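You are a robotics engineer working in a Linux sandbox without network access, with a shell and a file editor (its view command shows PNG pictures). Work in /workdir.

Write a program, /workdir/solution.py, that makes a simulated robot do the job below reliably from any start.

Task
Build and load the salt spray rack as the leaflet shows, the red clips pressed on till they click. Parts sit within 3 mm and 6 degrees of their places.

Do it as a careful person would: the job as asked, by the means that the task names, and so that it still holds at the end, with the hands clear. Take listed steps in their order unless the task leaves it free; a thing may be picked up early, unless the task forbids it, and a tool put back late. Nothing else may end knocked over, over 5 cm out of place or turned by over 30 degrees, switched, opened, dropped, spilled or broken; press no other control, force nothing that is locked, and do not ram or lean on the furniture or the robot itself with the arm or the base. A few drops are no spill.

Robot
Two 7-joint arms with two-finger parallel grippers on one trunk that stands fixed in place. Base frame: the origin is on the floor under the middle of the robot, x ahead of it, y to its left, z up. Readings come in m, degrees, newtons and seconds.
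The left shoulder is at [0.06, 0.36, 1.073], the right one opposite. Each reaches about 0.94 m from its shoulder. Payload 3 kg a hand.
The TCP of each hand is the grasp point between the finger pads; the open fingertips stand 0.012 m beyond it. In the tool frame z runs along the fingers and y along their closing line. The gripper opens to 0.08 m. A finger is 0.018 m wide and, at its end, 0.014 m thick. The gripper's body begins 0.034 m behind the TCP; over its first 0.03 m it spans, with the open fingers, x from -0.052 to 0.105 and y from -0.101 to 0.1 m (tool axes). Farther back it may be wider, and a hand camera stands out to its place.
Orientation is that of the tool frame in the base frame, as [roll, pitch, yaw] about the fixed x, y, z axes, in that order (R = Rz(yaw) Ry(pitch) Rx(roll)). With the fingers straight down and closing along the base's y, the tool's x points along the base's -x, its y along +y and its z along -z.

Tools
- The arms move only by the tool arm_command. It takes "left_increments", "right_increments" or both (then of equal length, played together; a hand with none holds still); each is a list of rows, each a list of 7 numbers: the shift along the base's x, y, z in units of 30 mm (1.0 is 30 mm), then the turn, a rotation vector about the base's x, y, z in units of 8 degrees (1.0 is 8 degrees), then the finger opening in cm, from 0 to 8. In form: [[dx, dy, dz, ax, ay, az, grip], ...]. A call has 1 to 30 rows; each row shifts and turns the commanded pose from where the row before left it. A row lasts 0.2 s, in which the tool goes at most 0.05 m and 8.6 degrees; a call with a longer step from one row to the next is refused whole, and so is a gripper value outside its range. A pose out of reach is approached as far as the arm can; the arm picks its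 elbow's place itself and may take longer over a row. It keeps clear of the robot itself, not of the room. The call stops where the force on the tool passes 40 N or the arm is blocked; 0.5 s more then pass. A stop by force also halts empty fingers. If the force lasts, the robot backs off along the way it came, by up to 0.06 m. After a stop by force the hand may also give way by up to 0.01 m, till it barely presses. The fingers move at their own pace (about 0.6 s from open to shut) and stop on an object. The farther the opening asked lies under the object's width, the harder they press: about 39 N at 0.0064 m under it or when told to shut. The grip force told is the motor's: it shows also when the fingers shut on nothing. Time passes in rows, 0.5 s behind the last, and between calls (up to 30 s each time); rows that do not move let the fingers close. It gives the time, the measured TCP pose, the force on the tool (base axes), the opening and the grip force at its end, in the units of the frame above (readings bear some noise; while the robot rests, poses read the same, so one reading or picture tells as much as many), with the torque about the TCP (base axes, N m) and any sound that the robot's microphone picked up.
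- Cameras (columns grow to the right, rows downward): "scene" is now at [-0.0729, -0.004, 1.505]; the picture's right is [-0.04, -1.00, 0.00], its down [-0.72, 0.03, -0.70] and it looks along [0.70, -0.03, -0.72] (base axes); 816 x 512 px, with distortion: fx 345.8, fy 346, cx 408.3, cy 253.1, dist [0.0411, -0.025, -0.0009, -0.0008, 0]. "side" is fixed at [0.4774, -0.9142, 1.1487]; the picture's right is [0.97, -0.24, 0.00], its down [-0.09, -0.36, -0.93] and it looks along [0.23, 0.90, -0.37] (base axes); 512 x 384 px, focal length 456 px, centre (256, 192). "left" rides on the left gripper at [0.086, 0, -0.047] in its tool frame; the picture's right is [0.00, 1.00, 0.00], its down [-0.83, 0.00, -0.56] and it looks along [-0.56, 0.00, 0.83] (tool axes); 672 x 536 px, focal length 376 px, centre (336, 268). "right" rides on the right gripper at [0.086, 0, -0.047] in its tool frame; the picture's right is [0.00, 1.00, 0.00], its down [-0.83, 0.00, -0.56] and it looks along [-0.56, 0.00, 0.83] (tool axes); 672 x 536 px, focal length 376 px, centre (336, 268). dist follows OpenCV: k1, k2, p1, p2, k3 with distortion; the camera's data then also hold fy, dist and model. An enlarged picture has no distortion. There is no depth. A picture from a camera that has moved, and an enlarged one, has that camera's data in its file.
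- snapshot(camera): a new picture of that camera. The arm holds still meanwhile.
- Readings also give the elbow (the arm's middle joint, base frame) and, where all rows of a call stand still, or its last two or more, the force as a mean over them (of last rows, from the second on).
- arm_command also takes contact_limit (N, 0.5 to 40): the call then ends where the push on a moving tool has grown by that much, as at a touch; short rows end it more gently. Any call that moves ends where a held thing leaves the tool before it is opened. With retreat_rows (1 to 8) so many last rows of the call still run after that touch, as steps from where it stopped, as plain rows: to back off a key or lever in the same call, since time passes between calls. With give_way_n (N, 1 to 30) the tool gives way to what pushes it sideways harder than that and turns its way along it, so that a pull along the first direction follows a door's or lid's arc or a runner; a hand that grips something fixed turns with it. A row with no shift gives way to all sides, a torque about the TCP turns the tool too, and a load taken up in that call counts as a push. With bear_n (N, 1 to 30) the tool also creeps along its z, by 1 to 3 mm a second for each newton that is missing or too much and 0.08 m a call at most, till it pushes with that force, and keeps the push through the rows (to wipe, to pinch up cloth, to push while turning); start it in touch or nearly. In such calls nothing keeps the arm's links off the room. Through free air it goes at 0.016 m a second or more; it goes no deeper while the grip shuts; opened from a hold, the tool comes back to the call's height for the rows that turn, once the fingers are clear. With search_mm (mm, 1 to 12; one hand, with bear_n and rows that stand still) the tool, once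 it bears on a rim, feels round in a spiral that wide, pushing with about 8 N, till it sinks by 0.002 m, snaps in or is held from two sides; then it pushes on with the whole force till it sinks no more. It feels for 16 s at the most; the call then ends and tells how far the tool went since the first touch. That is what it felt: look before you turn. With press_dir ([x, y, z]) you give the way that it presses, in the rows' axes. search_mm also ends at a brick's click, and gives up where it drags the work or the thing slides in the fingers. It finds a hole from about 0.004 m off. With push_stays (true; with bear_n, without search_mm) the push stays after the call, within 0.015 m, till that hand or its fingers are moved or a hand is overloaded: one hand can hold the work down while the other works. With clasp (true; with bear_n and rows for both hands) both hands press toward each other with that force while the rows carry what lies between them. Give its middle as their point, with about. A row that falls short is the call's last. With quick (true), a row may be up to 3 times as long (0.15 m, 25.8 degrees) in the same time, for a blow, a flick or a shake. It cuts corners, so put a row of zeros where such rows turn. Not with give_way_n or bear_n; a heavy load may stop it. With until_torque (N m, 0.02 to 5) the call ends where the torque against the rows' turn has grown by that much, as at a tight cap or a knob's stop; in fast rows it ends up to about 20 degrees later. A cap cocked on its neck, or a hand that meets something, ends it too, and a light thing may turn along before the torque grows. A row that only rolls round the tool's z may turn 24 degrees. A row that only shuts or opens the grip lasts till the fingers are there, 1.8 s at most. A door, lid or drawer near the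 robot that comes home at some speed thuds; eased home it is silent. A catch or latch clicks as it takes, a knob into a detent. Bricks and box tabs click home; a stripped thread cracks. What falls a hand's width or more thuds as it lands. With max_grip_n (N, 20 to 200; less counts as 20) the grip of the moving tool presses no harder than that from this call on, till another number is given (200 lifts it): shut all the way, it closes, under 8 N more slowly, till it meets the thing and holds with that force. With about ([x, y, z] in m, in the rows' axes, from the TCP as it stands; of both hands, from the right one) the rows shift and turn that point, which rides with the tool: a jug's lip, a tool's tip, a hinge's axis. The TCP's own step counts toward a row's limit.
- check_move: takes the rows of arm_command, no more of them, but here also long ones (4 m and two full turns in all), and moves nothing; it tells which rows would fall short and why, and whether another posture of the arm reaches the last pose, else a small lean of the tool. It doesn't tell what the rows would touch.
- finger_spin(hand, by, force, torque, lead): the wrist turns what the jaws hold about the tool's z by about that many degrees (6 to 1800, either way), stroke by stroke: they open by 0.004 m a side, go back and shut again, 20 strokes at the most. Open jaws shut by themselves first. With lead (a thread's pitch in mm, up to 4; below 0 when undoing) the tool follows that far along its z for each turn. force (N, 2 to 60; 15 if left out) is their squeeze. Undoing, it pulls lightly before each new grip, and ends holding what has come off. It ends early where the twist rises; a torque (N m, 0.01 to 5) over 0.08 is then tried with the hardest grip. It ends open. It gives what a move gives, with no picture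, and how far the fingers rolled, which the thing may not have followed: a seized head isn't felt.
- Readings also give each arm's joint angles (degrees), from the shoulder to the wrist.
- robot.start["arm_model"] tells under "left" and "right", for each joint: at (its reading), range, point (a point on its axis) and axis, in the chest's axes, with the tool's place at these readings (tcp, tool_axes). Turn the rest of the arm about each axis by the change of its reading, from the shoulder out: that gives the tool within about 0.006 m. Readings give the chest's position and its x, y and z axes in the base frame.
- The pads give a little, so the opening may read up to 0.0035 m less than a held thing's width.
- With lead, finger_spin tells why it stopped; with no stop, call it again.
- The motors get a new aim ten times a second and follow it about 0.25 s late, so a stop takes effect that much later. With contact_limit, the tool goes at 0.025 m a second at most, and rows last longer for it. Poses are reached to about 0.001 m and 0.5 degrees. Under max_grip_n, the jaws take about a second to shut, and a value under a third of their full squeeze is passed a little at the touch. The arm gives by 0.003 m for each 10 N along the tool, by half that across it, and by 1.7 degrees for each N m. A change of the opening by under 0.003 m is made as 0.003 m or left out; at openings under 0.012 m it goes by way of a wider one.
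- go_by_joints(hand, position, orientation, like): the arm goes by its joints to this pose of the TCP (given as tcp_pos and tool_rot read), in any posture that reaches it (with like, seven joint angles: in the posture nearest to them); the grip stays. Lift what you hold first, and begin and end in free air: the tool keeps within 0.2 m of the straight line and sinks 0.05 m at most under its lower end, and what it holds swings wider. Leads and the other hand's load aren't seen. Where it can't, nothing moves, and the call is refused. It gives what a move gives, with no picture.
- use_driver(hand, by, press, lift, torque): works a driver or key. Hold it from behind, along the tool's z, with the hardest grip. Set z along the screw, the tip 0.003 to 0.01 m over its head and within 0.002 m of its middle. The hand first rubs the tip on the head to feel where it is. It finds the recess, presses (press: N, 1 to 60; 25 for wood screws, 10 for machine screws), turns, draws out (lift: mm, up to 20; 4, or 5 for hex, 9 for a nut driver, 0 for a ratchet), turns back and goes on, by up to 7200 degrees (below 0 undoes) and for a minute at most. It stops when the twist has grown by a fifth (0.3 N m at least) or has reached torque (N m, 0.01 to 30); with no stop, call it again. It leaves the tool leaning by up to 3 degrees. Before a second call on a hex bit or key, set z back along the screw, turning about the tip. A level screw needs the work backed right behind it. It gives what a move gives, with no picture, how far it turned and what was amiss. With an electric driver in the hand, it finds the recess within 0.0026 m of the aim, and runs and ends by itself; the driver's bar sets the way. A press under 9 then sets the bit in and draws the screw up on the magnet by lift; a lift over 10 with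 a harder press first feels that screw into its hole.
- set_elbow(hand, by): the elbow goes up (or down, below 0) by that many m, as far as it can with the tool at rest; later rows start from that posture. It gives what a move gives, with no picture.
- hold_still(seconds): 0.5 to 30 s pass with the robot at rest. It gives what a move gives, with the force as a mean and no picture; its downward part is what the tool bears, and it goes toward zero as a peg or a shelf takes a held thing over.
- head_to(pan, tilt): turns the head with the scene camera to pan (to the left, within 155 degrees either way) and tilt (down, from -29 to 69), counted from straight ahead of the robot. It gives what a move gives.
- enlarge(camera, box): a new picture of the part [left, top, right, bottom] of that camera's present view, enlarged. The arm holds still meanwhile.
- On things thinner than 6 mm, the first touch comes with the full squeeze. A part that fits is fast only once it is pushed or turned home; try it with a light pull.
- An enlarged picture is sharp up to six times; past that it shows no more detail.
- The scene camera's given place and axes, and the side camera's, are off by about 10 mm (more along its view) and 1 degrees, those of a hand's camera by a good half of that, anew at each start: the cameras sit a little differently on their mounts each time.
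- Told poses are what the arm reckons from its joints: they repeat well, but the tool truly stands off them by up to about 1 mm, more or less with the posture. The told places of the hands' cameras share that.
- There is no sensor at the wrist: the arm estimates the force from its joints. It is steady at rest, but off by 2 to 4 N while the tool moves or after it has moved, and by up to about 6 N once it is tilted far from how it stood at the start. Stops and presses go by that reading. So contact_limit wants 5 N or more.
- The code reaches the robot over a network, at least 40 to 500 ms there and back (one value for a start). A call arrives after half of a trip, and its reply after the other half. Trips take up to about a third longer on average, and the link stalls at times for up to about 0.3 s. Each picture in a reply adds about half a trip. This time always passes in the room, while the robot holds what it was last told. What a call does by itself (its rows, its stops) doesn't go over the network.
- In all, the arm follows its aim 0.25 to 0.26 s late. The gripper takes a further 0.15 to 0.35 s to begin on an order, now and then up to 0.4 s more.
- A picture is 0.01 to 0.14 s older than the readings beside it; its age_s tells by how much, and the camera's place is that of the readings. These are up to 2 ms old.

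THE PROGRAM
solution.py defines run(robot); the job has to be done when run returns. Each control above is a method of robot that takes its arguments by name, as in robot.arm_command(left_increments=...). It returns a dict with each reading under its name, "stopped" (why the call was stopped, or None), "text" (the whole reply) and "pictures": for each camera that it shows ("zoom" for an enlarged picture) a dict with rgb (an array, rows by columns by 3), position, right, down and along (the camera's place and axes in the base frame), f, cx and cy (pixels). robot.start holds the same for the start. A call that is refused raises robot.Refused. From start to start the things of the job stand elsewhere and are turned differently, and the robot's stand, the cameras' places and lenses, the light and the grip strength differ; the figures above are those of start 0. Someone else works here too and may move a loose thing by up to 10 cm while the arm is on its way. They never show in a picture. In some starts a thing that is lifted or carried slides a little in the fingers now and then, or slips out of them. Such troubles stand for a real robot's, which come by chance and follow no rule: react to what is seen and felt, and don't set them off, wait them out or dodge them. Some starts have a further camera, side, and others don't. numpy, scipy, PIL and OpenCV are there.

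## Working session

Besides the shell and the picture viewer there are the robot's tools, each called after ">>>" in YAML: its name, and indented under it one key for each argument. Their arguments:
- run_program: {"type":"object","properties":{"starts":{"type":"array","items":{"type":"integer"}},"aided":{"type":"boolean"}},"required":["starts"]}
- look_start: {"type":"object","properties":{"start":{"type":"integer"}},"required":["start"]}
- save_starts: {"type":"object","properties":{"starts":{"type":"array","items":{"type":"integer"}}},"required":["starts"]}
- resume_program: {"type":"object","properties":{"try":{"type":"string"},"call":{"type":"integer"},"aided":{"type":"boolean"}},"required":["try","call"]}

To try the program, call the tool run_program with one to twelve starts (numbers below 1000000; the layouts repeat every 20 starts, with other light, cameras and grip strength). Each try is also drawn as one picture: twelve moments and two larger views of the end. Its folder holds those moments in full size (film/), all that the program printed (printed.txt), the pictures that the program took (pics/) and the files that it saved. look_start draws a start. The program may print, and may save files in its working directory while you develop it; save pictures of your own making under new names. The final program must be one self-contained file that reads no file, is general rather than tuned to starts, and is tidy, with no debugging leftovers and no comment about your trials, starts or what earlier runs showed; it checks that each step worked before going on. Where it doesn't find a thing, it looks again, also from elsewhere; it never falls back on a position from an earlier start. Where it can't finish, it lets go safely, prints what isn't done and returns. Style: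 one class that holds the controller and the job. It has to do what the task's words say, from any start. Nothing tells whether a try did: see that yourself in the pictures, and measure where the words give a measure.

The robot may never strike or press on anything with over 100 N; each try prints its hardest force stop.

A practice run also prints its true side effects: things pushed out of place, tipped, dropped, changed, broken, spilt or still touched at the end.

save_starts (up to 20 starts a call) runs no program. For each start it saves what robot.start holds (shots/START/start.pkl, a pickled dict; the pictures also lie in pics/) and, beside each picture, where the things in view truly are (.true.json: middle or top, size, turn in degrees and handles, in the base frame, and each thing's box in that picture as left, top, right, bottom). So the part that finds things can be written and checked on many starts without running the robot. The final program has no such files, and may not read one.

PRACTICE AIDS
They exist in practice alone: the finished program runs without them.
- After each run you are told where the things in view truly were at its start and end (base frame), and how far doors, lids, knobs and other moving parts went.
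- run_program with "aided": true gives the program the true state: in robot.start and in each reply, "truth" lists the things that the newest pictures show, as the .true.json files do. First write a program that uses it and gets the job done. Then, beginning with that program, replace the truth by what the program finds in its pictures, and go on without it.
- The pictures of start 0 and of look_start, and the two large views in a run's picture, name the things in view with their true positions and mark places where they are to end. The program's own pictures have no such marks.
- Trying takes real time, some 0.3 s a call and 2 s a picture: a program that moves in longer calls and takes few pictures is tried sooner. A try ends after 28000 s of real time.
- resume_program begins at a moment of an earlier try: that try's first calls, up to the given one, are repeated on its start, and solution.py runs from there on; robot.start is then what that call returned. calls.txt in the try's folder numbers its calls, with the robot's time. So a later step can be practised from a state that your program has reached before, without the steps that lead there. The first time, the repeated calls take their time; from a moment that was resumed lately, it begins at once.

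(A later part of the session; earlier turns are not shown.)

```bash
cd /workdir; ls; cat tmp/cfg.json; wc -l src/*; ls dev; ls runs | tail -8
```

```text
dev
pics
runs
shots
solution.py
src
start0
tmp
{"resume":"/workdir/runs/031_start130/ck138.pkl","force":true,"stop":7}
   201 src/a_geom.py
    98 src/b_shapes.py
   183 src/c_vision.py
    64 src/d_arm.py
    64 src/e_relief.py
   147 src/f_search.py
   120 src/g_kinds.py
   316 src/h_plan.py
   914 src/k_robot.py
    10 src/z_run.py
  2117 total
ba.py
bt.py
build.py
ck.py
cr.py
ev.py
ld.py
lg.sh
lib0.py
m1.py
m2.py
m3.py
m4.py
m5.py
m6.py
m7.py
m8.py
mont.py
off.py
ov.py
ov2.py
ov3.py
ov4.py
p1.py
p2.py
rs.py
s.sh
sm.py
stage1.py
t1.py
t10.py
t11.py
t12.py
t13.py
t14.py
t15.py
t16.py
t17.py
t18.py
t19.py
t2.py
t20.py
t21.py
t22.py
t23.py
t24.py
t25.py
t26.py
t27.py
t28.py
t29.py
t3.py
t30.py
t31.py
t32.py
t33.py
t34.py
t35.py
t36.py
t37.py
t38.py
t39.py
t4.py
t40.py
t41.py
t42.py
t43.py
t44.py
t45.py
t46.py
t5.py
t6.py
t7.py
t8.py
t9.py
tail_dev.py
tail_survey.py
tr.py
util.py
v1.py
v2.py
030_start134
031_start120
031_start124
031_start125
031_start127
031_start130
031_start133
031_start135
```

>>> resume_program:
  try: "031_start130"
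  call: 138

```text
start 130: the program ran to its end; ended at 573 s after 84 calls; force stops 0; side effects: none; picture: runs/032_start130/film.png
truly, at the start (base frame, m): rack cheek middle [0.643, 0.443, 0.785], turned -95.0 degrees; hanger bar middle [0.745, 0.347, 0.764], turned -95.0 degrees; rack cheek middle [0.637, 0.378, 0.785], turned -95.0 degrees; hanger bar middle [0.893, 0.356, 0.751], turned -10.0 degrees; zinc sample bolt middle [0.553, -0.061, 0.766], turned -136.0 degrees; zinc sample bolt middle [0.653, -0.339, 0.766], turned -35.0 degrees; passivated sample bolt middle [0.602, -0.168, 0.774], turned 159.0 degrees; passivated sample bolt middle [0.667, -0.107, 0.774], turned 55.0 degrees; oxide sample bolt middle [0.661, -0.173, 0.774], turned -179.0 degrees; oxide sample bolt middle [0.601, -0.242, 0.774], turned -44.0 degrees; fog collector middle [0.735, -0.14, 0.778], turned -90.0 degrees; fog funnel middle [0.87, -0.16, 0.771], turned -52.0 degrees; reference panel middle [0.735, -0.278, 0.783], turned -90.0 degrees; locking clip middle [0.627, 0.319, 0.763], turned -95.0 degrees; locking clip middle [0.568, -0.004, 0.748], turned 84.0 degrees; specimen board middle [0.7, -0.21, 0.756], turned -90.0 degrees
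truly, at the end (base frame, m): rack cheek middle [0.768, 0.135, 0.791], turned -90.0 degrees; hanger bar middle [0.742, 0.05, 0.822], turned -90.0 degrees; rack cheek middle [0.768, -0.035, 0.791], turned 90.0 degrees; hanger bar middle [0.794, 0.05, 0.822], turned -90.0 degrees; zinc sample bolt middle [0.794, 0.099, 0.81], turned -150.0 degrees; zinc sample bolt middle [0.653, -0.339, 0.766], turned -35.0 degrees; passivated sample bolt middle [0.602, -0.168, 0.774], turned 159.0 degrees; passivated sample bolt middle [0.667, -0.107, 0.774], turned 55.0 degrees; oxide sample bolt middle [0.661, -0.173, 0.774], turned -179.0 degrees; oxide sample bolt middle [0.601, -0.242, 0.774], turned -44.0 degrees; fog collector middle [0.735, -0.14, 0.778], turned -90.0 degrees; fog funnel middle [0.87, -0.16, 0.771], turned -52.0 degrees; reference panel middle [0.735, -0.278, 0.783], turned -90.0 degrees; locking clip middle [0.768, -0.035, 0.83], turned 90.0 degrees; locking clip middle [0.768, 0.135, 0.83], turned -90.0 degrees; frame board middle [0.7, 0.352, 0.751], turned -95.0 degrees
   crossed miss 342 mm
SETBACK #153 the hand was stopped on its way
STUCK stop
seated 7 of 15, calls 221, sim 573 s, real 251 s
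```

```bash
cd /workdir; cat src/k_robot.py | sed -n 1,470p
```

```text
# ---------------------------------------------------------------------------------------------
# The controller and the job
# ---------------------------------------------------------------------------------------------

BENCH_HEIGHT = 0.74
SURE, LIKELY = 0.62, 0.52
AT_EASE = turn(Z, -60) @ DOWN
ARM_STIFFNESS = 1500
ROW_UNITS = np.repeat([0.03, 8 * DEG], 3)
BAR_SHIFTS = np.array([1.2 * Y, -1.2 * Y, 2.4 * Y, -2.4 * Y, 1.5 * X, -1.5 * X]) * MM


class Setback(Exception):
    """A move did not work out, and may be tried again."""


class Stuck(Exception):
    """The job cannot go on."""


def errors(shift, spin):
    """Expected errors in mm and degrees, as a slack for a fit."""
    return np.r_[np.multiply(shift, MM), np.multiply(spin, DEG)]


def raised(where, height, axis=Z):
    return pose(axis * height) @ where


def is_in_place(kind, where, meant):
    middle, spin = (kind.shape.low + kind.shape.high) / 2, between(meant, where)[3:]
    spin = np.cross(spin, meant[:3, 2]) if kind.twins is ROUND else spin
    return norm((carry(where, middle) - carry(meant, middle)) / (1, 1, 1.25)) < 3.6 * MM and norm(spin) < 5 * DEG


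def is_easy(move):
    return move is not None and move.cost < 45


class RackBuilder:
    def __init__(self, robot):
        self.robot, self.state = robot, robot.start
        chest = pose(self.state["chest position"], np.array(self.state["chest axes"]).T)
        self.arms = {hand: make_arm(self.state["arm_model"][hand], chest) for hand in HANDS}
        self.sizes = {name: np.array(p["rgb"].shape[1::-1]) for name, p in self.state["pictures"].items()}
        self.lenses = {hand: Record(pose=np.eye(4), grey=np.full(3, 150.0), f=self.state["pictures"][hand]["f"])
                       for hand in HANDS}
        self.offsets = {hand: np.zeros(6) for hand in HANDS}
        self.jaws = {hand: WIDE_OPEN for hand in HANDS}
        self.things, self.base, self.bench, self.homes = [], None, BENCH_HEIGHT, {}
        self.held, self.working, self.sounds = None, None, ""
        self.last_seen, self.mirages, self.snags, self.doubts = {}, [], [], []

    # -- Readings and motion --------------------------------------------------------------------

    def told(self, hand):
        axes = Rotation.from_euler("xyz", self.state[hand + "_tool_rot"], degrees=True).as_matrix()
        return pose(self.state[hand + "_tcp_pos"], axes)

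    def tool(self, hand):
        """The tool's pose, in agreement with the last picture of its camera."""
        return nudged(self.told(hand), self.offsets[hand])

    def joints(self, hand):
        return np.array(self.state[hand + "_joint angles"]) * DEG

    def opening(self, hand):
        return self.state[hand + "_opening"]

    def force(self, hand):
        return np.array(self.state[hand + "_wrist_force"])

    def drive(self, hand, tools, openings=None, **options):
        """Takes a hand through some poses, one a row. Tells whether nothing stopped it."""
        openings = [self.jaws[hand]] * len(tools) if openings is None else openings
        for first in range(0, len(tools), 30):
            chunk = np.array(tools[first:first + 30])
            steps = between(np.r_[[self.tool(hand)], chunk[:-1]], chunk) / ROW_UNITS
            steps /= np.maximum(1, np.maximum(norm(steps[:, :3]) / 1.6, norm(steps[:, 3:]) / 1.05))[:, None]
            rows = np.c_[steps, 100 * np.array(openings[first:first + 30])].round(6).tolist()
            self.state = self.robot.arm_command(**{hand + "_increments": rows}, **options)
            self.sounds += str(self.state.get("heard", ""))
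            if self.state["stopped"]:
                return False
        return True

    def line(self, start, goal, step):
        """Poses along a straight line, a step apart at most."""
        way = between(start, goal)
        count = int(max(norm(way[:3]) / step, norm(way[3:]) / (7.5 * DEG))) + 1
        return [nudged(start, way * (i + 1) / count) for i in range(count)]

    def slide(self, hand, goal, step, **options):
        return self.drive(hand, self.line(self.tool(hand), goal, step) + [goal], **options)

    def set_jaws(self, hand, opening, **options):
        self.jaws[hand] = opening
        self.drive(hand, [self.tool(hand)], **options)

    def twist_to(self, hand, tools, joints):
        """The turn about the vertical that gets a hand to some poses within its last joint's range."""
        change = lean_and_twist(tools)[1] - lean_and_twist(self.tool(hand))[1]
        by_joint = self.arms[hand].twist_sign * (joints[..., 6] - self.joints(hand)[6])
        return change + 2 * np.pi * np.round((by_joint - change) / (2 * np.pi))

    def hand_points(self, hand, opening):
        """Points of a hand and of what it holds, in its tool frame."""
        points = np.r_[PALM_POINTS, finger_points(self.opening(hand)), finger_points(opening)]
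        if self.held and self.held.hand == hand:
            points = np.r_[points, carry(self.held.pose, sparse(self.held.thing.shape.edges.at, 8 * MM))]
        return points

    def others(self, *some):
        """All known things but some, and but the one that is held."""
        return [t for t in self.things if not any(t is s for s in (*some, self.held and self.held.thing))]

    def room(self, *gone):
        return make_room(self.others(*gone), self.base.pose, self.snags)

    def route(self, hand, goal, opening):
        """Poses that lead from over a hand's place to over a goal, clear of all on the bench, within
        the arm's reach, and with a held part well inside the bench's edges."""
        arm, start, points = self.arms[hand], self.tool(hand), self.hand_points(hand, opening)
        heights = np.maximum(widened(height_map(self.others(), self.bench), 25), self.bench + 0.05)
        (lean, twist), end_lean = lean_and_twist(start), lean_and_twist(goal)[0]
        change = self.twist_to(hand, goal, solve_arm(arm, goal[None])[0][0])
        shift = goal[:3, 3] - start[:3, 3]
        count = int(max(norm(shift) / 0.03, (abs(change) + norm(end_lean - lean)) / (8 * DEG))) + 2
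        t = np.linspace(0, 1, count + 1)[:, None]
        routes = []
        for pull in (0, 0.03, 0.07, 0.12, 0.2, *(-0.04, -0.08, -0.12) * bool(self.held)):
            at = start[:3, 3] + t * shift
            at += pull * (1 - np.abs(2 * t - 1) ** 3) * unit((arm.points[0] - at) * (1, 1, 0))
            route = tool_pose(at, lean + t * (end_lean - lean), twist + t[:, 0] * change)
            floor = at[:, 2] + 0.02 - headroom(heights, carry(route, points))
            floor = ndimage.maximum_filter1d(np.maximum(floor, at[:, 2]), 3)
            route[:, 2, 3] = (floor - 0.015 * np.abs(np.subtract.outer(*[np.arange(count + 1)] * 2))).max(1)
            risk = 0.1 + brink(self.base.pose, at[1:]) if self.held else np.ones(count)
            routes.append((np.isinf(solve_arm(arm, route[1:-1])[1]).sum() + norm(np.diff(at, axis=0)) @ risk, route))
        return min(routes, key=lambda r: r[0])[1]

    def miss(self, hand, goal):
        """How far a hand is from a pose; a turn counts by what it does 0.1 m from the pads."""
        return norm(between(self.tool(hand), goal) * (1, 1, 1, 0.1, 0.1, 0.1))

    def cross(self, hand, goal, opening=None):
        """Takes a hand straight up, across, where its fingers go to an opening, and straight down.
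        Tells whether the arm has followed."""
        before, after = self.jaws[hand], self.jaws[hand] if opening is None else opening
        route = self.route(hand, goal, after)
        up = self.line(self.tool(hand), route[0], 0.03)
        across = [p for a, b in zip(route, route[1:]) for p in self.line(a, b, 0.04)]
        across += across[-1:] * max(1, 6 * (after != before) - len(across))
        self.jaws[hand] = after
        free = self.drive(hand, up + across, [before] * len(up) + [after] * len(across))
        if free and self.miss(hand, route[-1]) < 0.03 and self.miss(hand, goal) > 3 * MM:
            free = self.drive(hand, self.line(self.tool(hand), goal, 0.013) + [goal] * 2)
        if not free:
            raise Setback("the hand was stopped on its way")
        self.note("crossed", self.miss(hand, route[-1]), self.miss(hand, goal))
        return self.miss(hand, goal) < 8 * MM

    def travel(self, hand, goal, opening=None):
        """Takes a hand to a goal, with the other one out of the way. An arm that is wound up, or
        does not get there, starts anew from its easiest posture."""
        if self.working != hand:
            self.withdraw(HANDS[hand == "left"])
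        if self.working != hand or (np.abs(self.joints(hand)[[2, 4]]) > np.array([75, 115]) * DEG).any():
            self.unwind(hand)
        for _ in range(2):
            if self.cross(hand, goal, opening):
                return
            self.unwind(hand)
        self.snags.append(goal)
        raise Setback("the arm does not get there")

    def withdraw(self, hand):
        self.working, shoulder = hand, self.arms[hand].points[0]
        rest = pose(shoulder + (0.36, 0.25 * shoulder[1], 0)) @ AT_EASE
        if not self.cross(hand, rest):
            self.unwind(hand)
            self.cross(hand, rest)

    def unwind(self, hand):
        """Brings an arm forward, high over the bench, in its easiest posture."""
        self.working, ready = hand, pose(self.arms[hand].points[0] + (0.57, 0, -0.06)) @ AT_EASE
        rise = ready[2, 3] - self.tool(hand)[2, 3]
        if rise > 0.02 and not self.slide(hand, raised(self.tool(hand), rise), 0.03):
            raise Setback("the hand was stopped on its way up")
        with suppress(self.robot.Refused):
            self.state = self.robot.go_by_joints(
                hand=hand, position=ready[:3, 3].tolist(),
                orientation=Rotation.from_matrix(ready[:3, :3]).as_euler("xyz", degrees=True).tolist(),
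                like=(solve_arm(self.arms[hand], ready[None])[0][0] / DEG).tolist())

    # -- Looking --------------------------------------------------------------------------------

    def look(self, hand, points=None):
        """A view through a hand's camera, enlarged on some points if any are given."""
        lens, size = self.lenses[hand], self.sizes[hand]
        frame = np.r_[0, 0, size]
        if points is not None:
            whole = Record(camera=self.tool(hand) @ CAMERA @ lens.pose, f=lens.f, centre=size / 2)
            pixels = project(whole, points)[0].clip(0, size)
            half = size / 2 * np.clip(((np.ptp(pixels, axis=0) + 90) / size).max(), 0.35, 1)
            middle = np.clip((pixels.min(0) + pixels.max(0)) / 2, half, size - half)
            frame = np.r_[middle - half, middle + half].round().astype(int)
        view = make_view(self.robot.enlarge(camera=hand, box=frame.tolist())["pictures"]["zoom"], lens)
        self.offsets[hand] = between(self.told(hand), view.told @ inverse(CAMERA))
        view.fingers = [Record(shape=FINGER, pose=self.tool(hand) @ p) for p in finger_poses(self.opening(hand))]
        return view

    def viewpoints(self, hand, aim, distance, count, twist_apart=0):
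        """Tool poses that show a point from well spread directions, in a handy order."""
        around, slope, roll = np.array(list(product(range(0, 360, 30), (8, 22, 36), range(0, 360, 30)))).T
        around = around + RANDOM.uniform(0, 30)
        eyes = pose(aim) @ turn(Z, around) @ turn(Y, slope) @ turn(Z, roll) @ pose(Z * distance) @ DOWN
        tools = eyes @ inverse(CAMERA)
        joints, cost = solve_arm(self.arms[hand], tools)
        twist = self.twist_to(hand, tools, joints) / DEG
        cost = cost + (norm(lean_and_twist(tools)[0]) / (35 * DEG)) ** 2 + np.abs(twist) / 150
        heights = widened(height_map(self.others(), self.bench + 0.06), 25)
        cost[headroom(heights, carry(tools, self.hand_points(hand, WIDE_OPEN))) < 0.02] = np.inf
        chosen = []
        while len(chosen) < count and np.isfinite(cost.min()):
            chosen.append(cost.argmin())
            apart = norm(eyes[:, :3, 2] - eyes[chosen[-1], :3, 2]) / DEG
            cost = cost + 8 * np.exp(-(apart / 28) ** 2) + twist_apart * np.exp(-((twist - twist[chosen[-1]]) / 60) ** 2)
        chosen.sort(key=lambda i: twist[i])
        return tools[chosen[::-1] if chosen and abs(twist[chosen[-1]]) < abs(twist[chosen[0]]) else chosen]

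    def look_around(self, hand, aim, distance, count, points=None, twist_apart=0):
        views = []
        for tool in self.viewpoints(hand, aim, distance, count, twist_apart):
            try:
                self.travel(hand, tool, None if self.held else WIDE_OPEN)
            except Setback:
                self.recover()
            views.append(self.look(hand, points))
            if self.held:
                views[-1].fingers.append(Record(shape=self.held.thing.shape, pose=self.tool(hand) @ self.held.pose))
        return views

    def nearer_hand(self, point):
        return min(HANDS, key=lambda hand: norm(self.arms[hand].points[0] - point) - 0.03 * (hand == self.working))

    # -- Finding things -------------------------------------------------------------------------

    def find_mat(self):
        """Roughly where the green mat lies, from the head's camera."""
        for pan in (None, 0, 40, -40):
            if pan is not None:
                self.state = self.robot.head_to(pan=pan, tilt=45)
            picture = self.robot.enlarge(camera="scene", box=[0, 0, *self.sizes["scene"].tolist()])["pictures"]["zoom"]
            view = make_view(picture, Record(pose=np.eye(4), grey=np.median(picture["rgb"].reshape(-1, 3), 0)))
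            pixels = np.argwhere(ndimage.binary_opening(tint(view, "green") > 0.5, iterations=2))[:, ::-1]
            rays = np.c_[(pixels - view.centre) / view.f, np.ones(len(pixels))] @ view.camera[:3, :3].T
            points = view.camera[:3, 3] + rays * (self.bench - view.camera[2, 3]) / rays[:, 2:].clip(max=-0.1)
            if len(points) > 300:
                points = points[norm(points - np.median(points, 0)) < 0.4]
                return np.percentile(points, (1, 99), 0).mean(0)
        raise Stuck("the mat is not in sight")

    def calibrate(self, hand, aim):
        """Views the base from all round, to learn its pose and how the hand's camera truly sits.
        Returns the base, the views, and the view of the finger pads."""
        lens = self.lenses[hand]
        for _ in range(3):
            views = self.look_around(hand, aim, 0.32, 4, twist_apart=6)
            guess = best_guess([clues(v, "grey", [], 4) for v in views], RACK_BASE, aim, self.bench)
            trials = []
            for ahead in (0, -12, 12):
                base, lens.pose = Record(kind=RACK_BASE, shape=BASE, pose=guess, seat=None), at_mm(0, 0, ahead)
                for view in views:
                    view.sway.pose, view.camera = np.eye(4), view.told @ lens.pose
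                adjust(views, [base], (12, 8, 5, 3, 2, 1.3))
                trials.append((support(views, BASE, base.pose), base, lens.pose))
            _, base, lens.pose = max(trials, key=lambda trial: trial[0])
            pads = pad_view(views)
            adjust(views, [base], (4, 3, 2, 1.3, 1), [pads])
            if support(views, BASE, base.pose) > 0.58:
                plate = carry(base.pose, box((10, 70), 100, (PLATE, PLATE)) * MM)
                lens.grey = np.median(np.concatenate([pick(v.rgb, project(v, plate)[0]) for v in views]), 0)
                return base, views, pads
            lens.pose = np.eye(4)
        raise Stuck("the base is not in sight")

    def side_of(self, hand):
        return carry(self.base.pose, (-0.03, 0.31 if hand == "left" else -0.31, 0))

    def survey(self):
        """Finds the base, calibrates both cameras on it, and finds all that stands around it."""
        aim, views, pad_views = self.find_mat(), [], []
        self.things = [Record(shape=shape([unseen]), pose=pose(aim), seat=None)
                       for unseen in (box((170, 450), 700, (0, 270)), box(600, 1200, (0, 80)))]
        for hand in HANDS:
            self.base, near, pads = self.calibrate(hand, aim)
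            aim, self.bench = self.base.pose[:3, 3], self.base.pose[2, 3]
            views += near + self.look_around(hand, self.side_of(hand), 0.38, 4)
            pad_views.append(pads)
        self.things = [self.base]
        for kind in BOARDS:
            self.find_fixture(kind, views)
        adjust(views, self.things, (5, 3, 2, 1.3, 1), pad_views)
        self.bench = self.base.pose[2, 3]
        self.homes = {board.kind.name: middle_of(board) for board in self.boards()}
        for kind in CLUTTER:
            self.find_fixture(kind, views)
        self.find_parts(PARTS, views)
        for kind in PARTS:
            if self.missing(kind):
                self.search(kind)

    def search(self, kind):
        """Looks for the missing parts of a kind: where one was last seen, then all over the bench."""
        aims = [self.side_of("left"), self.side_of("right"), self.base.pose[:3, 3]]
        aims = [(aim, 0.34, 4) for aim in (aims if any(kind is k for k in FRAME_PARTS) else aims[1:] + aims[:1])]
        if kind.name in self.last_seen:
            aim = np.r_[self.last_seen.pop(kind.name)[:2], self.bench + 0.02]
            aims = [(aim, 0.27, 3)] + sorted(aims, key=lambda a: norm(a[0] - aim))
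        for aim, distance, count in aims:
            views = self.look_around(self.nearer_hand(aim), aim, distance, count)
            self.recheck(views)
            self.find_parts([k for k in PARTS if k is kind or k.name in self.last_seen], views)
            if not self.missing(kind):
                return

    def recheck(self, views):
        """Checks the boards and the loose parts that some views show, as they may have been pushed."""
        for thing in self.boards() + self.loose():
            others = self.others(thing)
            if sum(len(seen_edges(view, thing.shape, thing.pose, others).at) for view in views) < 130:
                continue
            where, share = fit(views, thing.shape, thing.pose, 3 * MM, others, errors((2, 2, 0.2), (0.1, 0.1, 0.7)))
            self.note("recheck", thing, views[0], where, share)
            if not thing.kind.fixture:
                if share < 0.42:
                    self.forget(thing, middle_of(thing))
            elif share > 0.6:
                thing.pose = where
            else:
                self.find_board(thing)

    def find_board(self, board):
        views = self.look_around(self.nearer_hand(middle_of(board)), middle_of(board), 0.38, 3)
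        self.things = self.others(board)
        self.find_fixture(board.kind, views)
        if self.missing(board.kind):
            self.things.append(board)

    def forget(self, thing, spot):
        self.things = [t for t in self.things if t is not thing]
        self.last_seen[thing.kind.name] = spot

    def of_kind(self, kind):
        return [t for t in self.things if t.kind is kind]

    def loose(self, kind=None):
        return [t for t in self.others() if t.seat is None and not t.kind.fixture and (kind is None or t.kind is kind)]

    def boards(self):
        return [board for kind in BOARDS for board in self.of_kind(kind)]

    def seated(self):
        return [t for t in self.things if t.seat is not None]

    def find_fixture(self, kind, views):
        """Searches some views for a board, or for one of the things that stand around."""
        evidence = [clues(v, kind.colour, [t for t in self.things if t.kind.blocks_view], 4) for v in views]
        score, best = 0, None
        for spot in islice(self.hot_spots(evidence, 0.012, 0.1), 9):
            where = best_guess(evidence, kind, spot, self.bench)
            where = fit(views, kind.shape, where, 8 * MM, slack=LEVEL * 0.03 + 1e-4)[0]
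            (colour,), (edges,) = likeness(evidence, kind.shape, where[None])
            overlap = (gaps(carry(where, kind.shape.skin), self.things, 0.01) < 5 * MM).mean()
            if colour > 0.1 and overlap < 0.4 and colour + edges > score:
                score, best = colour + edges, where
            if score > kind.sure:
                break
        if score > 0.7 * kind.sure:
            self.add(kind, best)

    def find_parts(self, kinds, views):
        """Searches some views for the parts of some kinds that are not known yet."""
        views, before = [without(v, self.things) for v in views], len(self.things)
        for kind in kinds:
            doubtful, known = [], len(self.things)
            masks = [t for t in self.things if t.kind.blocks_view]
            for score, where in chain(self.candidates(kind, views, masks),
                                      self.candidates(kind, views, [t for t in masks if t.kind.fixture])):
                doubtful.append((score, where))
                if score > SURE:
                    self.add(kind, where)
            for score, where in sorted(doubtful, key=lambda d: -d[0]):
                if score > LIKELY and self.missing(kind) and self.is_free(kind, where, self.mirages):
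                    self.add(kind, where)
            views = [without(v, self.things[known:]) for v in views]
        self.sort_finishes([t for t in self.things[before:] if t.shape is BOLT], views)

    def sort_finishes(self, bolts, views):
        """Deals the finishes out among some bolts by their colours."""
        kinds, shares = [bolt.kind for bolt in bolts], {}
        for kind in {k.name: k for k in kinds}.values():
            evidence = [clues(v, kind.colour, [], 1) for v in views]
            shares[kind.name] = likeness(evidence, BOLT, np.array([b.pose for b in bolts]))[0]
        if bolts:
            for kind, i in zip(kinds, linear_sum_assignment([-shares[k.name] for k in kinds])[1]):
                bolts[i].kind = kind

    def missing(self, kind):
        return kind.count - len(self.of_kind(kind))

    def is_free(self, kind, where, mirages=()):
        """Whether no known part already fills the room that a new one would take."""
        parts = [t for t in [*self.things, *mirages] if not t.kind.fixture]
        return (gaps(carry(where, kind.shape.skin), parts, 2 * MM) < MM).mean() < 0.3

    def add(self, kind, where):
        if not kind.fixture:
            where = settled(kind, where, height_map([t for t in self.things if t.kind.fixture], self.bench))
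        self.things.append(Record(kind=kind, shape=kind.shape, pose=where, seat=None))

    def hot_spots(self, evidence, step, apart):
        """Yields the places over the bench where the views agree best on a colour, outside known things."""
        cells = np.moveaxis(np.mgrid[-0.33:0.27:step, -0.66:0.66:step, 0.006:0.112:1.4 * step], 0, -1)
        grid = carry(self.base.pose, cells)
        heat = heat_map(evidence, grid)
        while heat.max() > 0.002:
            spot = grid.reshape(-1, 3)[heat.argmax()]
            known = gaps(spot, self.things, 0.01) < 3 * MM and step < 0.01
            heat[norm((grid - spot) * (1, 1, known)) < (0.012 if known else apart)] = 0
            if not known:
                yield spot

    def candidates(self, kind, views, masks):
        """Yields scored poses for a missing part: from the boards' places for it, then from the
        pictures, outside some masking things."""
        if not self.missing(kind):
            return
        evidence, heights = [clues(v, kind.colour, masks, 1) for v in views], height_map(self.others(), self.bench)
        guesses = [t.pose @ home for k, board, home in HOMES for t in self.things if k is kind and t.shape is board]
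        if len(kind.twins) > 4:
            floor = np.moveaxis(np.mgrid[-0.33:0.27:0.003, -0.66:0.66:0.003, 0:0.009:0.008], 0, -1)
            guesses = standing_guesses(evidence, kind.shape, carry(self.base.pose, floor))
        spots = islice(self.hot_spots(evidence, 0.006, 0.022), 14)
        for spot, guess in chain(((g[:3, 3], g) for g in guesses), ((s, None) for s in spots)):
            near = [c for c in evidence
                    if in_frame(c.view, project(c.view, spot)[0]) and norm(c.view.camera[:3, 3] - spot) < 0.55]
            if guess is None:
                guess = best_guess(near, kind, spot, self.bench)
            where, share = polish([c.view for c in near], kind, guess, self.things)
            points = carry(where, kind.shape.edges.at)
            off_ground = headroom(heights, points) > 0.02 or points[:, 2].min() < self.bench - 5 * MM
            if self.is_free(kind, where):
                yield share + min(likeness(near, kind.shape, where[None])[0][0] - 0.4, 0) - 0.15 * off_ground, where
            if not self.missing(kind):
                return

    # -- Close looks ----------------------------------------------------------------------------

    def confirm(self, hand, thing, least=0.58):
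        """Measures a part from the hand over it, and forgets it if too few of its edges show."""
        view, others = self.look(hand, carry(thing.pose, thing.shape.corners)), self.others(thing)
        slack, about = errors((2, 2, 0.3), (1, 1, 4)), pose(middle_of(thing))
        where, share = fit([view], thing.shape, thing.pose, 3 * MM, others, slack, about)
        if share < 0.8:
            wider = fit([view], thing.shape, where, 6 * MM, others, slack * (1 + LEVEL), about)
            where, share = wider if wider[1] > max(share + 0.1, 0.75) else (where, share)
```

```bash
cd /workdir; cat src/k_robot.py | sed -n 470,914p
```

```text
            where, share = wider if wider[1] > max(share + 0.1, 0.75) else (where, share)
        self.note("confirm", thing, view, where, share)
        if share < least:
            self.mirages.append(thing)
            self.forget(thing, thing.pose[:3, 3])
            raise Setback(f"the {thing.kind.name} is not where it was")
        thing.pose = where

    def has_lost_hold(self):
        return self.opening(self.held.hand) < self.held.width - 5 * MM

    def measure_held(self, view, *alternatives):
        """Measures how the held part sits between the pads. Tells whether it has slid there.
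        A slide along the line of sight hardly shows, so it takes more to be believed. None is
        looked for where just a bolt's thread shows, as each turn of that could pass for its tip."""
        held, others = self.held, self.others()
        if self.has_lost_hold():
            raise Setback(f"the {held.thing.kind.name} slipped out")
        tool, form = self.tool(held.hand), held.thing.shape
        pads, before = tool @ PAD, held.pose
        fits = [fit([view], form, tool @ before, 3 * MM, others, errors((0.2, 0.2, 0.2), (1, 2, 1)), pads)]
        fits += [fit([view], form, tool @ p, 4 * MM, others, errors((0.4, 1.5, 0.4), (3, 2, 3)), pads) for p in alternatives]
        where, share = max(fits, key=lambda f: f[1])
        if share < 0.75 and not is_held_by_shank(held):
            slips = [pose(a * d * MM) for a in (X, Z) for d in (-6, 6, -13, 13)] + list(turn(Y, [0, -10, 10, -25, 25]))
            spot, sight = carry(inverse(tool @ before), pads[:3, 3]), unit(pads[:3, 3] - view.camera[:3, 3])
            least = max(share + 0.1, 0.62)
            for slip in slips:
                slid = fit([view], form, pads @ slip @ inverse(PAD) @ before, 5 * MM, others, errors((2, 0.3, 2), (1, 6, 1)), pads)
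                credit = slid[1] - 35 * max(abs((carry(slid[0], spot) - pads[:3, 3]) @ sight) - 2 * MM, 0)
                if credit > least:
                    (where, share), least = slid, credit
        self.note("held", held.thing, view, where, share, tool @ before)
        held.pose, held.share = inverse(tool) @ where, share
        view.fingers.append(Record(shape=form, pose=where))
        return norm(carry(held.pose, form.corners) - carry(before, form.corners)).max() > 4 * MM

    def measure_rack(self, views):
        """Measures the base again with the frame on it. Tells whether it is still there."""
        frame = [self.base] + [t for t in self.seated() if any(t.kind is kind for kind in FRAME_PARTS)]
        form, others = assembly(frame, self.base.pose), self.others(*frame)
        where, share = fit(views, form, self.base.pose, 4 * MM, others, errors((1.5, 1.5, 0.5), (0.1, 0.1, 0.1)))
        in_sight = sum(len(seen_edges(view, form, where, others).at) for view in views) > 120
        if in_sight and share < 0.58:
            wider = fit(views, form, where, 9 * MM, others, errors((5, 5, 0.4), (0.1, 0.1, 2)))
            where, share = wider if wider[1] > share + 0.15 else (where, share)
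        self.note("base", self.base, views[0], where, share)
        self.move_rack(where)
        return share > 0.5 or not in_sight

    def move_rack(self, where):
        change, self.base.pose = where @ inverse(self.base.pose), where
        for thing in self.seated():
            thing.pose = change @ thing.pose

    def find_rack(self):
        """Looks for the base from several sides, in case it has been moved."""
        aim = self.base.pose[:3, 3]
        views = self.look_around(self.working, aim, 0.32, 3)
        others = self.others(self.base)
        guess = best_guess([clues(v, "grey", [], 4) for v in views], RACK_BASE, aim, self.bench)
        fits = [fit(views, BASE, start, 8 * MM, others, LEVEL * 0.02 + 1e-4) for start in (self.base.pose, guess)]
        self.move_rack(max(fits, key=lambda f: f[1])[0])

    def hosts(self, kind, seat):
        points = carry(self.base.pose @ seat, kind.shape.edges.at)
        return [t for t in self.seated() if t.kind is kind.host and gaps(points, [t], 0.01).min() < 4 * MM]

    def seat_pose(self, kind, seat):
        """Where a seat truly is: it goes along with the parts that it is in."""
        if seat is None:
            return None
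        where, shifts = self.base.pose @ seat, []
        for host in self.hosts(kind, seat):
            meant = self.base.pose @ host.seat
            mouth = carry(inverse(meant) @ where, kind.depth * Z).clip(host.shape.low, host.shape.high)
            shifts.append((carry(host.pose, mouth) - carry(meant, mouth)) * (1, 1, 0))
        return pose(np.mean(shifts, 0)) @ where if shifts else where

    def measure_seat(self, view, seat):
        """Measures the rack under the held part."""
        if not self.measure_rack([view]):
            self.find_rack()
            raise Setback("the base is not where it was")
        for host in self.hosts(self.held.thing.kind, seat):
            where, share = fit([view], host.shape, host.pose, 2 * MM, self.others(host),
                               errors((0.5, 0.5, 0.2), (0.3, 0.3, 0.3)))
            self.note("host", host, view, where, share)
            if share > 0.5:
                host.pose = where

    def verify(self, thing, seat, views):
        """Measures a part at its seat. If it is not in place, it counts as loose or as lost."""
        meant, form, others = self.base.pose @ seat, thing.shape, self.others(thing)
        fits = [fit(views, form, thing.pose, 1.4 * MM, others, errors((0.2, 0.2, 0.1), (0.5, 0.5, 0.5))),
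                fit(views, form, meant, 2.5 * MM, others, errors((0.3, 0.3, 0.1), (2, 2, 2))),
                fit(views, form, meant, 5 * MM, others, errors((0.7, 0.7, 3), (3, 3, 8))),
                *(fit(views, form, meant @ perch, 2.5 * MM, others, errors((0.5, 0.5, 0.5), (0.5, 2, 0.5)))
                  for perch in thing.kind.perches)]
        thing.pose, share = max(fits, key=lambda f: f[1] + 0.08 * is_in_place(thing.kind, f[0], meant))
        self.note("sits", thing, views[0], thing.pose, share, meant)
        thing.seat = seat if share > 0.5 and is_in_place(thing.kind, thing.pose, meant) else None
        if share <= 0.5:
            self.forget(thing, thing.pose[:3, 3])

    def note(self, *args):
        pass

    # -- Moving parts ---------------------------------------------------------------------------

    def rise_over(self, thing, tool, opening):
        """How far a hand at a part has to rise for its fingers to be well over it."""
        top = carry(thing.pose, thing.shape.corners)[:, 2].max()
        return max(0.03, top + 0.015 - carry(tool, finger_points(opening))[:, 2].min())

    def reach_for(self, move):
        """Puts the open fingers round a part as planned."""
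        hand, thing = move.hand, move.thing
        grip, rise = inverse(thing.pose) @ move.tool, self.rise_over(thing, move.tool, move.opening)
        self.travel(hand, raised(move.tool, rise), move.opening)
        self.confirm(hand, thing)
        goal = thing.pose @ grip
        self.drive(hand, self.line(self.tool(hand), raised(goal, rise - 8 * MM), 0.01)
                   + self.line(raised(goal, rise - 8 * MM), goal, 4 * MM) + [goal], contact_limit=7)
        if norm(between(self.tool(hand), goal)[:3]) > 2.5 * MM:
            self.forget(thing, thing.pose[:3, 3])
            raise Setback(f"the fingers met something beside the {thing.kind.name}")

    def draw_off(self, hand, thing, opening, axis=Z):
        """Opens the fingers and draws them off a part."""
        self.set_jaws(hand, opening)
        self.slide(hand, raised(self.tool(hand), self.rise_over(thing, self.tool(hand), opening), axis), 0.012)

    def stroke(self, hand, tool, shift):
        """Presses the shut fingers down at a pose under the hand, and draws them along."""
        self.slide(hand, raised(tool, -3 * MM), 3 * MM, contact_limit=6)
        path = self.line(self.tool(hand), pose(shift) @ self.tool(hand), 6 * MM)
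        self.drive(hand, [self.tool(hand)] * 3 + path, bear_n=8, press_dir=[0, 0, -1])
        self.slide(hand, raised(self.tool(hand), 0.04), 0.012)

    def drag(self, move):
        """Draws a part along the bench as planned."""
        self.travel(move.hand, raised(move.tool, 0.04), 0)
        self.confirm(move.hand, move.thing, 0.4)
        self.stroke(move.hand, move.tool, move.stroke)
        self.forget(move.thing, middle_of(move.thing) + move.stroke)

    def put_right(self, board):
        """Draws a board back to where it stood, if it has been pushed well away from there."""
        middle = middle_of(board)
        shift, hand = (self.homes[board.kind.name] - middle) * (1, 1, 0), self.nearer_hand(middle)
        if norm(shift) > 0.03:
            spots, tools = presses(self.arms[hand], self.room(board), board)
            if len(spots):
                tool = tools[np.argmin(100 * norm(spots - middle) + 5 * norm(lean_and_twist(tools)[0]))]
                self.travel(hand, raised(tool, 0.025), 0)
                self.stroke(hand, tool, shift)
                self.find_board(board)

    def take(self, move):
        """Grips a part as planned and lifts it."""
        hand, thing, kind = move.hand, move.thing, move.thing.kind
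        self.reach_for(move)
        self.set_jaws(hand, 0, max_grip_n=kind.squeeze)
        width, start = kind.grips.widths[move.grip], self.tool(hand)
        if not width - 4.5 * MM < self.opening(hand) < width + 3.5 * MM:
            self.set_jaws(hand, move.opening)
            self.forget(thing, thing.pose[:3, 3])
            raise Setback(f"the fingers did not close well on the {kind.name}")
        as_it_lay, pinch = inverse(start) @ thing.pose, kind.twins[move.twin] @ kind.grips.tools[move.grip]
        self.held = Record(hand=hand, thing=thing, seat=move.seat, grip=move.grip, width=width,
                           pose=squared(as_it_lay, pinch, 1), share=0, setbacks=0,
                           origin=Record(tool=start, opening=move.opening))
        clear = raised(start, 0.05)
        if not self.drive(hand, self.line(start, raised(start, 0.02), 5 * MM)
                          + self.line(raised(start, 0.02), clear, 0.015) + [clear] * 2):
            raise Setback(f"the {kind.name} did not come up")
        self.measure_held(self.look(hand), *[squared(as_it_lay, pinch, share) for share in (0, 0.5) if move.give])

    def put(self):
        """Puts the held part into its seat, or else down on its way there."""
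        held = self.held
        move = plan_putting(self.arms, self.room(), held, self.seat_pose(held.thing.kind, held.seat))
        self.note("put", move)
        if move is None:
            self.put_back()
            raise Setback(f"the {held.thing.kind.name} could go nowhere in that grip")
        (self.insert if move.seated else self.park)(move)

    def put_back(self):
        """Puts the held part down where it was taken."""
        hand, origin = self.held.hand, self.held.origin
        self.travel(hand, raised(origin.tool, 0.03))
        self.slide(hand, origin.tool, 2.5 * MM, contact_limit=6)
        self.let_go(origin.opening)

    def let_go(self, opening, axis=Z):
        hand, thing = self.held.hand, self.held.thing
        thing.pose, self.held = self.tool(hand) @ self.held.pose, None
        self.draw_off(hand, thing, opening, axis)

    def park(self, move):
        """Puts the held part down on the bench."""
        held, hand = self.held, self.held.hand
        where = move.tool @ held.pose
        self.travel(hand, raised(move.tool, 0.02))
        if self.measure_held(self.look(hand)):
            raise Setback(f"the {held.thing.kind.name} slid in the fingers")
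        goal = where @ inverse(held.pose)
        self.slide(hand, goal, 2.5 * MM, contact_limit=6)
        if self.tool(hand)[2, 3] > goal[2, 3] + (6 if held.setbacks < 3 else 25) * MM or self.has_lost_hold():
            raise Setback(f"the {held.thing.kind.name} did not get down to the bench")
        self.let_go(move.opening)
        held.thing.pose = move.goal

    def insert(self, move):
        """Puts the held part into its seat, and checks it there."""
        held, hand, thing, kind = self.held, self.held.hand, self.held.thing, self.held.thing.kind
        relation, axis = inverse(move.goal) @ move.tool @ held.pose, move.goal[:3, 2]
        depth = kind.depth - move.lift
        self.travel(hand, raised(move.tool, depth + 0.012, axis))
        view = self.look(hand)
        if self.measure_held(view) or not is_held_well(held):
            raise Setback(f"the {kind.name} slid in the fingers")
        self.measure_seat(view, held.seat)
        goal = self.seat_pose(kind, held.seat) @ relation @ inverse(held.pose)
        self.slide(hand, raised(goal, depth + 4 * MM, axis), 2 * MM)
        self.sounds, unloaded = "", self.force(hand)
        if self.work_in(goal, axis, depth) > 4.5 * MM and not self.clicked() or self.has_lost_hold():
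            self.slide(hand, raised(self.tool(hand), depth + 0.01, axis), 5 * MM)
            raise Setback(f"the {kind.name} did not go in")
        if kind is CLIPS:
            self.press(hand)
        self.relax(hand, axis, unloaded)
        self.let_go(move.opening, axis)
        if is_held_by_shank(held):
            self.square_head(hand, thing, held.seat)
        if kind is CLIPS and not self.clicked():
            self.press_with_tips(hand, thing)
        view = self.look(hand)
        self.measure_rack([view])
        if kind is CLIPS and self.clicked():
            thing.seat, thing.pose = held.seat, self.base.pose @ held.seat
        else:
            self.verify(thing, held.seat, [view])
            if kind is CLIPS and thing.seat is not None:
                self.doubts.append("a clip is in place, but no click was heard")

    def sink(self, goal, axis):
        """Lowers the held part along an axis to a goal's level, going along with what guides it
        aside. Returns by how much it stays short."""
        hand, before = self.held.hand, np.inf
        for _ in range(5):
            arrived = self.slide(hand, goal, 2.5 * MM, contact_limit=10)
            short = between(goal, self.tool(hand))[:3] @ axis
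            self.note("inserted", short, between(self.tool(hand), goal))
            if arrived or not 1.5 * MM < short < before - 0.7 * MM or self.has_lost_hold():
                break
            goal, before = pose(self.tool(hand)[:3, 3] - short * axis, goal[:3, :3]), short
        return short

    def work_in(self, goal, axis, depth):
        """Gets the held part down into its seat, feeling for the mouth if it lands on the rim.
        Returns by how much it stays short."""
        hand, short = self.held.hand, self.sink(goal, axis)
        if self.held.thing.kind is BARS:
            for shift in BAR_SHIFTS @ self.base.pose[:3, :3].T:
                if short > 4.5 * MM and not self.has_lost_hold():
                    above = raised(goal, short + 3 * MM)
                    self.drive(hand, [raised(self.tool(hand), 3 * MM)] * 2 + [pose(shift) @ above] * 3)
                    short = self.sink(pose(shift) @ goal, axis)
        elif short > max(depth - 3 * MM, 4.5 * MM) and not self.has_lost_hold():
            self.drive(hand, [self.tool(hand)] * 2, bear_n=9, search_mm=6 if self.held.setbacks else 4,
                       press_dir=(-axis).tolist())
            short = between(goal, self.tool(hand))[:3] @ axis
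            self.note("inserted", short, between(self.tool(hand), goal))
        return short

    def square_head(self, hand, bolt, seat):
        """Turns the head of a bolt in its hole square to the rack, by closing the fingers on it."""
        bolt.pose, kind = self.seat_pose(bolt.kind, seat), bolt.kind
        options = rate(self.arms[hand], self.room(bolt), kind, kind.grips, kind.gives[:1], bolt.pose[None], 5 * MM)
        if move := cheapest(options, np.where(kind.grips.widths[options.grip] < HEAD_WIDTH * MM, np.inf, 0)):
            self.travel(hand, raised(move.tool, 0.03), move.opening)
            self.verify(bolt, seat, [self.look(hand)])
            if any(t is bolt for t in self.things) and self.slide(hand, move.tool, 4 * MM, contact_limit=7):
                self.set_jaws(hand, 0, max_grip_n=GENTLE_GRIP)
            self.draw_off(hand, bolt, move.opening)

    def relax(self, hand, axis, unloaded):
        """Takes back what a hand still pushes along an axis."""
        push = (self.force(hand) - unloaded) @ axis
        if push > 4:
            self.slide(hand, raised(self.tool(hand), (push - 2) / ARM_STIFFNESS, axis), 4 * MM)

    def clicked(self):
        return "snap" in self.sounds or "click" in self.sounds

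    def press(self, hand):
        """Presses straight down, harder each time, till there is a click."""
        for step, limit in ((2 * MM, dict(contact_limit=30)), (2 * MM, {}), (6 * MM, {})):
            if not self.clicked():
                self.slide(hand, raised(self.tool(hand), -0.04), step, **limit)

    def press_with_tips(self, hand, clip):
        """Presses on the middle of a clip with the shut fingers."""
        self.set_jaws(hand, 0)
        start, tips = self.tool(hand), carry(self.tool(hand), finger_points(0))
        tip = tips[tips[:, 2] < tips[:, 2].min() + MM].mean(0)
        self.slide(hand, pose(carry(clip.pose, (CLIP.high[2] + 3 * MM) * Z) - tip) @ start, 5 * MM)
        self.press(hand)
        self.slide(hand, raised(start, 0.02), 0.01)

    def recover(self):
        """Notes where the working hand has failed, lifts it, and gives up a part that it has lost."""
        spot = self.tool(self.working)
        self.snags.append(spot)
        self.slide(self.working, raised(spot, 0.03), 0.01)
        if self.held and self.has_lost_hold():
            thing, self.held = self.held.thing, None
            self.forget(thing, spot[:3, 3])
        elif self.held:
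            self.held.setbacks += 1

    # -- The job --------------------------------------------------------------------------------

    def open_seats(self, step):
        return [(kind, seat) for kind, seat in step if not any(t.seat is seat for t in self.things)]

    def plan(self, thing, seat, gone=()):
        """The way to take a part for a seat, or just to put it aside, were some things gone; or None."""
        move = plan_taking(self.arms, self.room(thing, *gone), thing, self.seat_pose(thing.kind, seat))
        return move and Record(seat=seat, act=self.take, **vars(move))

    def plan_easing(self, thing, seat):
        """For a part that is hard to take: a move that puts a neighbour aside or drags the part
        to a better place; or None."""
        points = carry(thing.pose, thing.shape.edges.at)
        apart = [(gaps(points, [t], 0.12).min(), t) for t in self.loose() if t is not thing]
        neighbours = [t for gap, t in sorted(apart, key=lambda a: a[0]) if gap < 0.12]
        if neighbours and is_easy(self.plan(thing, seat, neighbours)):
            culprits = [t for t in neighbours if is_easy(self.plan(thing, seat, [t]))]
            for neighbour in culprits or neighbours[:2]:
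                if is_easy(move := self.plan(neighbour, None)):
                    return move
        move = plan_dragging(self.arms, self.room(thing), thing)
        return move and Record(act=self.drag, **vars(move))

    def handiest(self, wishes):
        """The best move toward one of some wishes, each a part and its seat; or None."""
        best = None
        for thing, seat in wishes:
            if best and best.cost < 2 * REGRIP_COST and best.seat is not seat:
                break
            best = min(filter(None, (best, self.plan(thing, seat))), key=lambda move: move.cost, default=None)
        if is_easy(best):
            return best
        for thing, seat in [(best.thing, best.seat)] if best else {id(wish[0]): wish for wish in wishes[::-1]}.values():
            move = self.plan_easing(thing, seat)
            if move and (not best or move.act != self.drag or self.is_worth_dragging(move)):
                return move
        return best

    def is_worth_dragging(self, move):
        thing = move.thing
        return thing.kind.twins is not ROUND and move.cost + 5 < taking_cost(self.arms, self.room(thing), thing)

    def is_on_base(self, thing):
        points = carry(inverse(self.base.pose) @ thing.pose, thing.shape.edges.at)
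        return (np.abs(points[:, :2]) < BASE.high[:2]).all(1).any()

    def is_clear(self, kind, seat, thing):
        """Whether no loose part but one lies in or over a seat."""
        points = carry(self.base.pose @ seat, kind.shape.skin) + np.array([0, kind.depth + 0.01])[:, None, None] * Z
        return gaps(points, [t for t in self.loose() if t is not thing], 0.01).min() > 2 * MM

    def choose(self, seats):
        """Plans the next move: for a part that lies on the base, else for the handiest for some seats."""
        for kind in PARTS * 2:
            lacking = any(kind is k for k, _ in seats) and not self.loose(kind)
            if self.missing(kind) and (lacking or kind.name in self.last_seen):
                self.search(kind)
        wishes = [(thing, seat) for kind, seat in seats for thing in self.loose(kind) if self.is_clear(kind, seat, thing)]
        for thing in filter(self.is_on_base, self.loose()):
            own = sorted((w for w in wishes if w[0] is thing), key=lambda w: norm((self.base.pose @ w[1] - thing.pose)[:3, 3]))
            if move := self.handiest(own or [(thing, None)]):
                return move
        if move := self.handiest(wishes):
            return move
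        raise Stuck(f"no {seats[0][0].name} can be found and taken")

    def do_step(self, step):
        """Fills the seats of one of the leaflet's steps."""
        self.snags = []
        for _ in range(4 * len(step) + 14):
            if not self.open_seats(step):
                return
            try:
                if not self.held:
                    move = self.choose(self.open_seats(step))
                    self.note("take", move)
                    move.act(move)
                if self.held:
                    self.put()
            except (Setback, self.robot.Refused) as setback:
                self.note("setback", setback)
                self.recover()
        if self.open_seats(step):
            raise Stuck(f"a {self.open_seats(step)[0][0].name} does not go into its place")

    def inspect(self):
        """Looks the loaded rack over. Tells whether all its load is still in place."""
        middle = carry(self.base.pose, 0.05 * Z)
        views = self.look_around(self.nearer_hand(middle), middle, 0.3, 3)
        self.measure_rack(views)
        for thing in self.seated():
            if not any(thing.kind is kind for kind in FRAME_PARTS):
                self.verify(thing, thing.seat, views)
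        return not any(map(self.open_seats, STEPS))

    def build(self):
        self.survey()
        for _ in range(3):
            for step in STEPS:
                self.do_step(step)
            for board in self.boards():
                self.put_right(board)
            if self.inspect():
                return
        raise Stuck("the parts do not stay in their places")

    def finish(self):
        """Puts down what is still held, and takes the hands away."""
        with suppress(Setback, self.robot.Refused):
            if self.held:
                self.put_back()
        for hand in sorted(HANDS, key=lambda hand: hand != self.working):
            with suppress(Setback, self.robot.Refused):
                self.withdraw(hand)

    def report(self):
        undone = [kind.name for step in STEPS for kind, _ in self.open_seats(step)]
        print("Not in place: " + ", ".join(undone) if undone else "All parts are in place.")
        for doubt in self.doubts:
            print("Trouble:", doubt)
```

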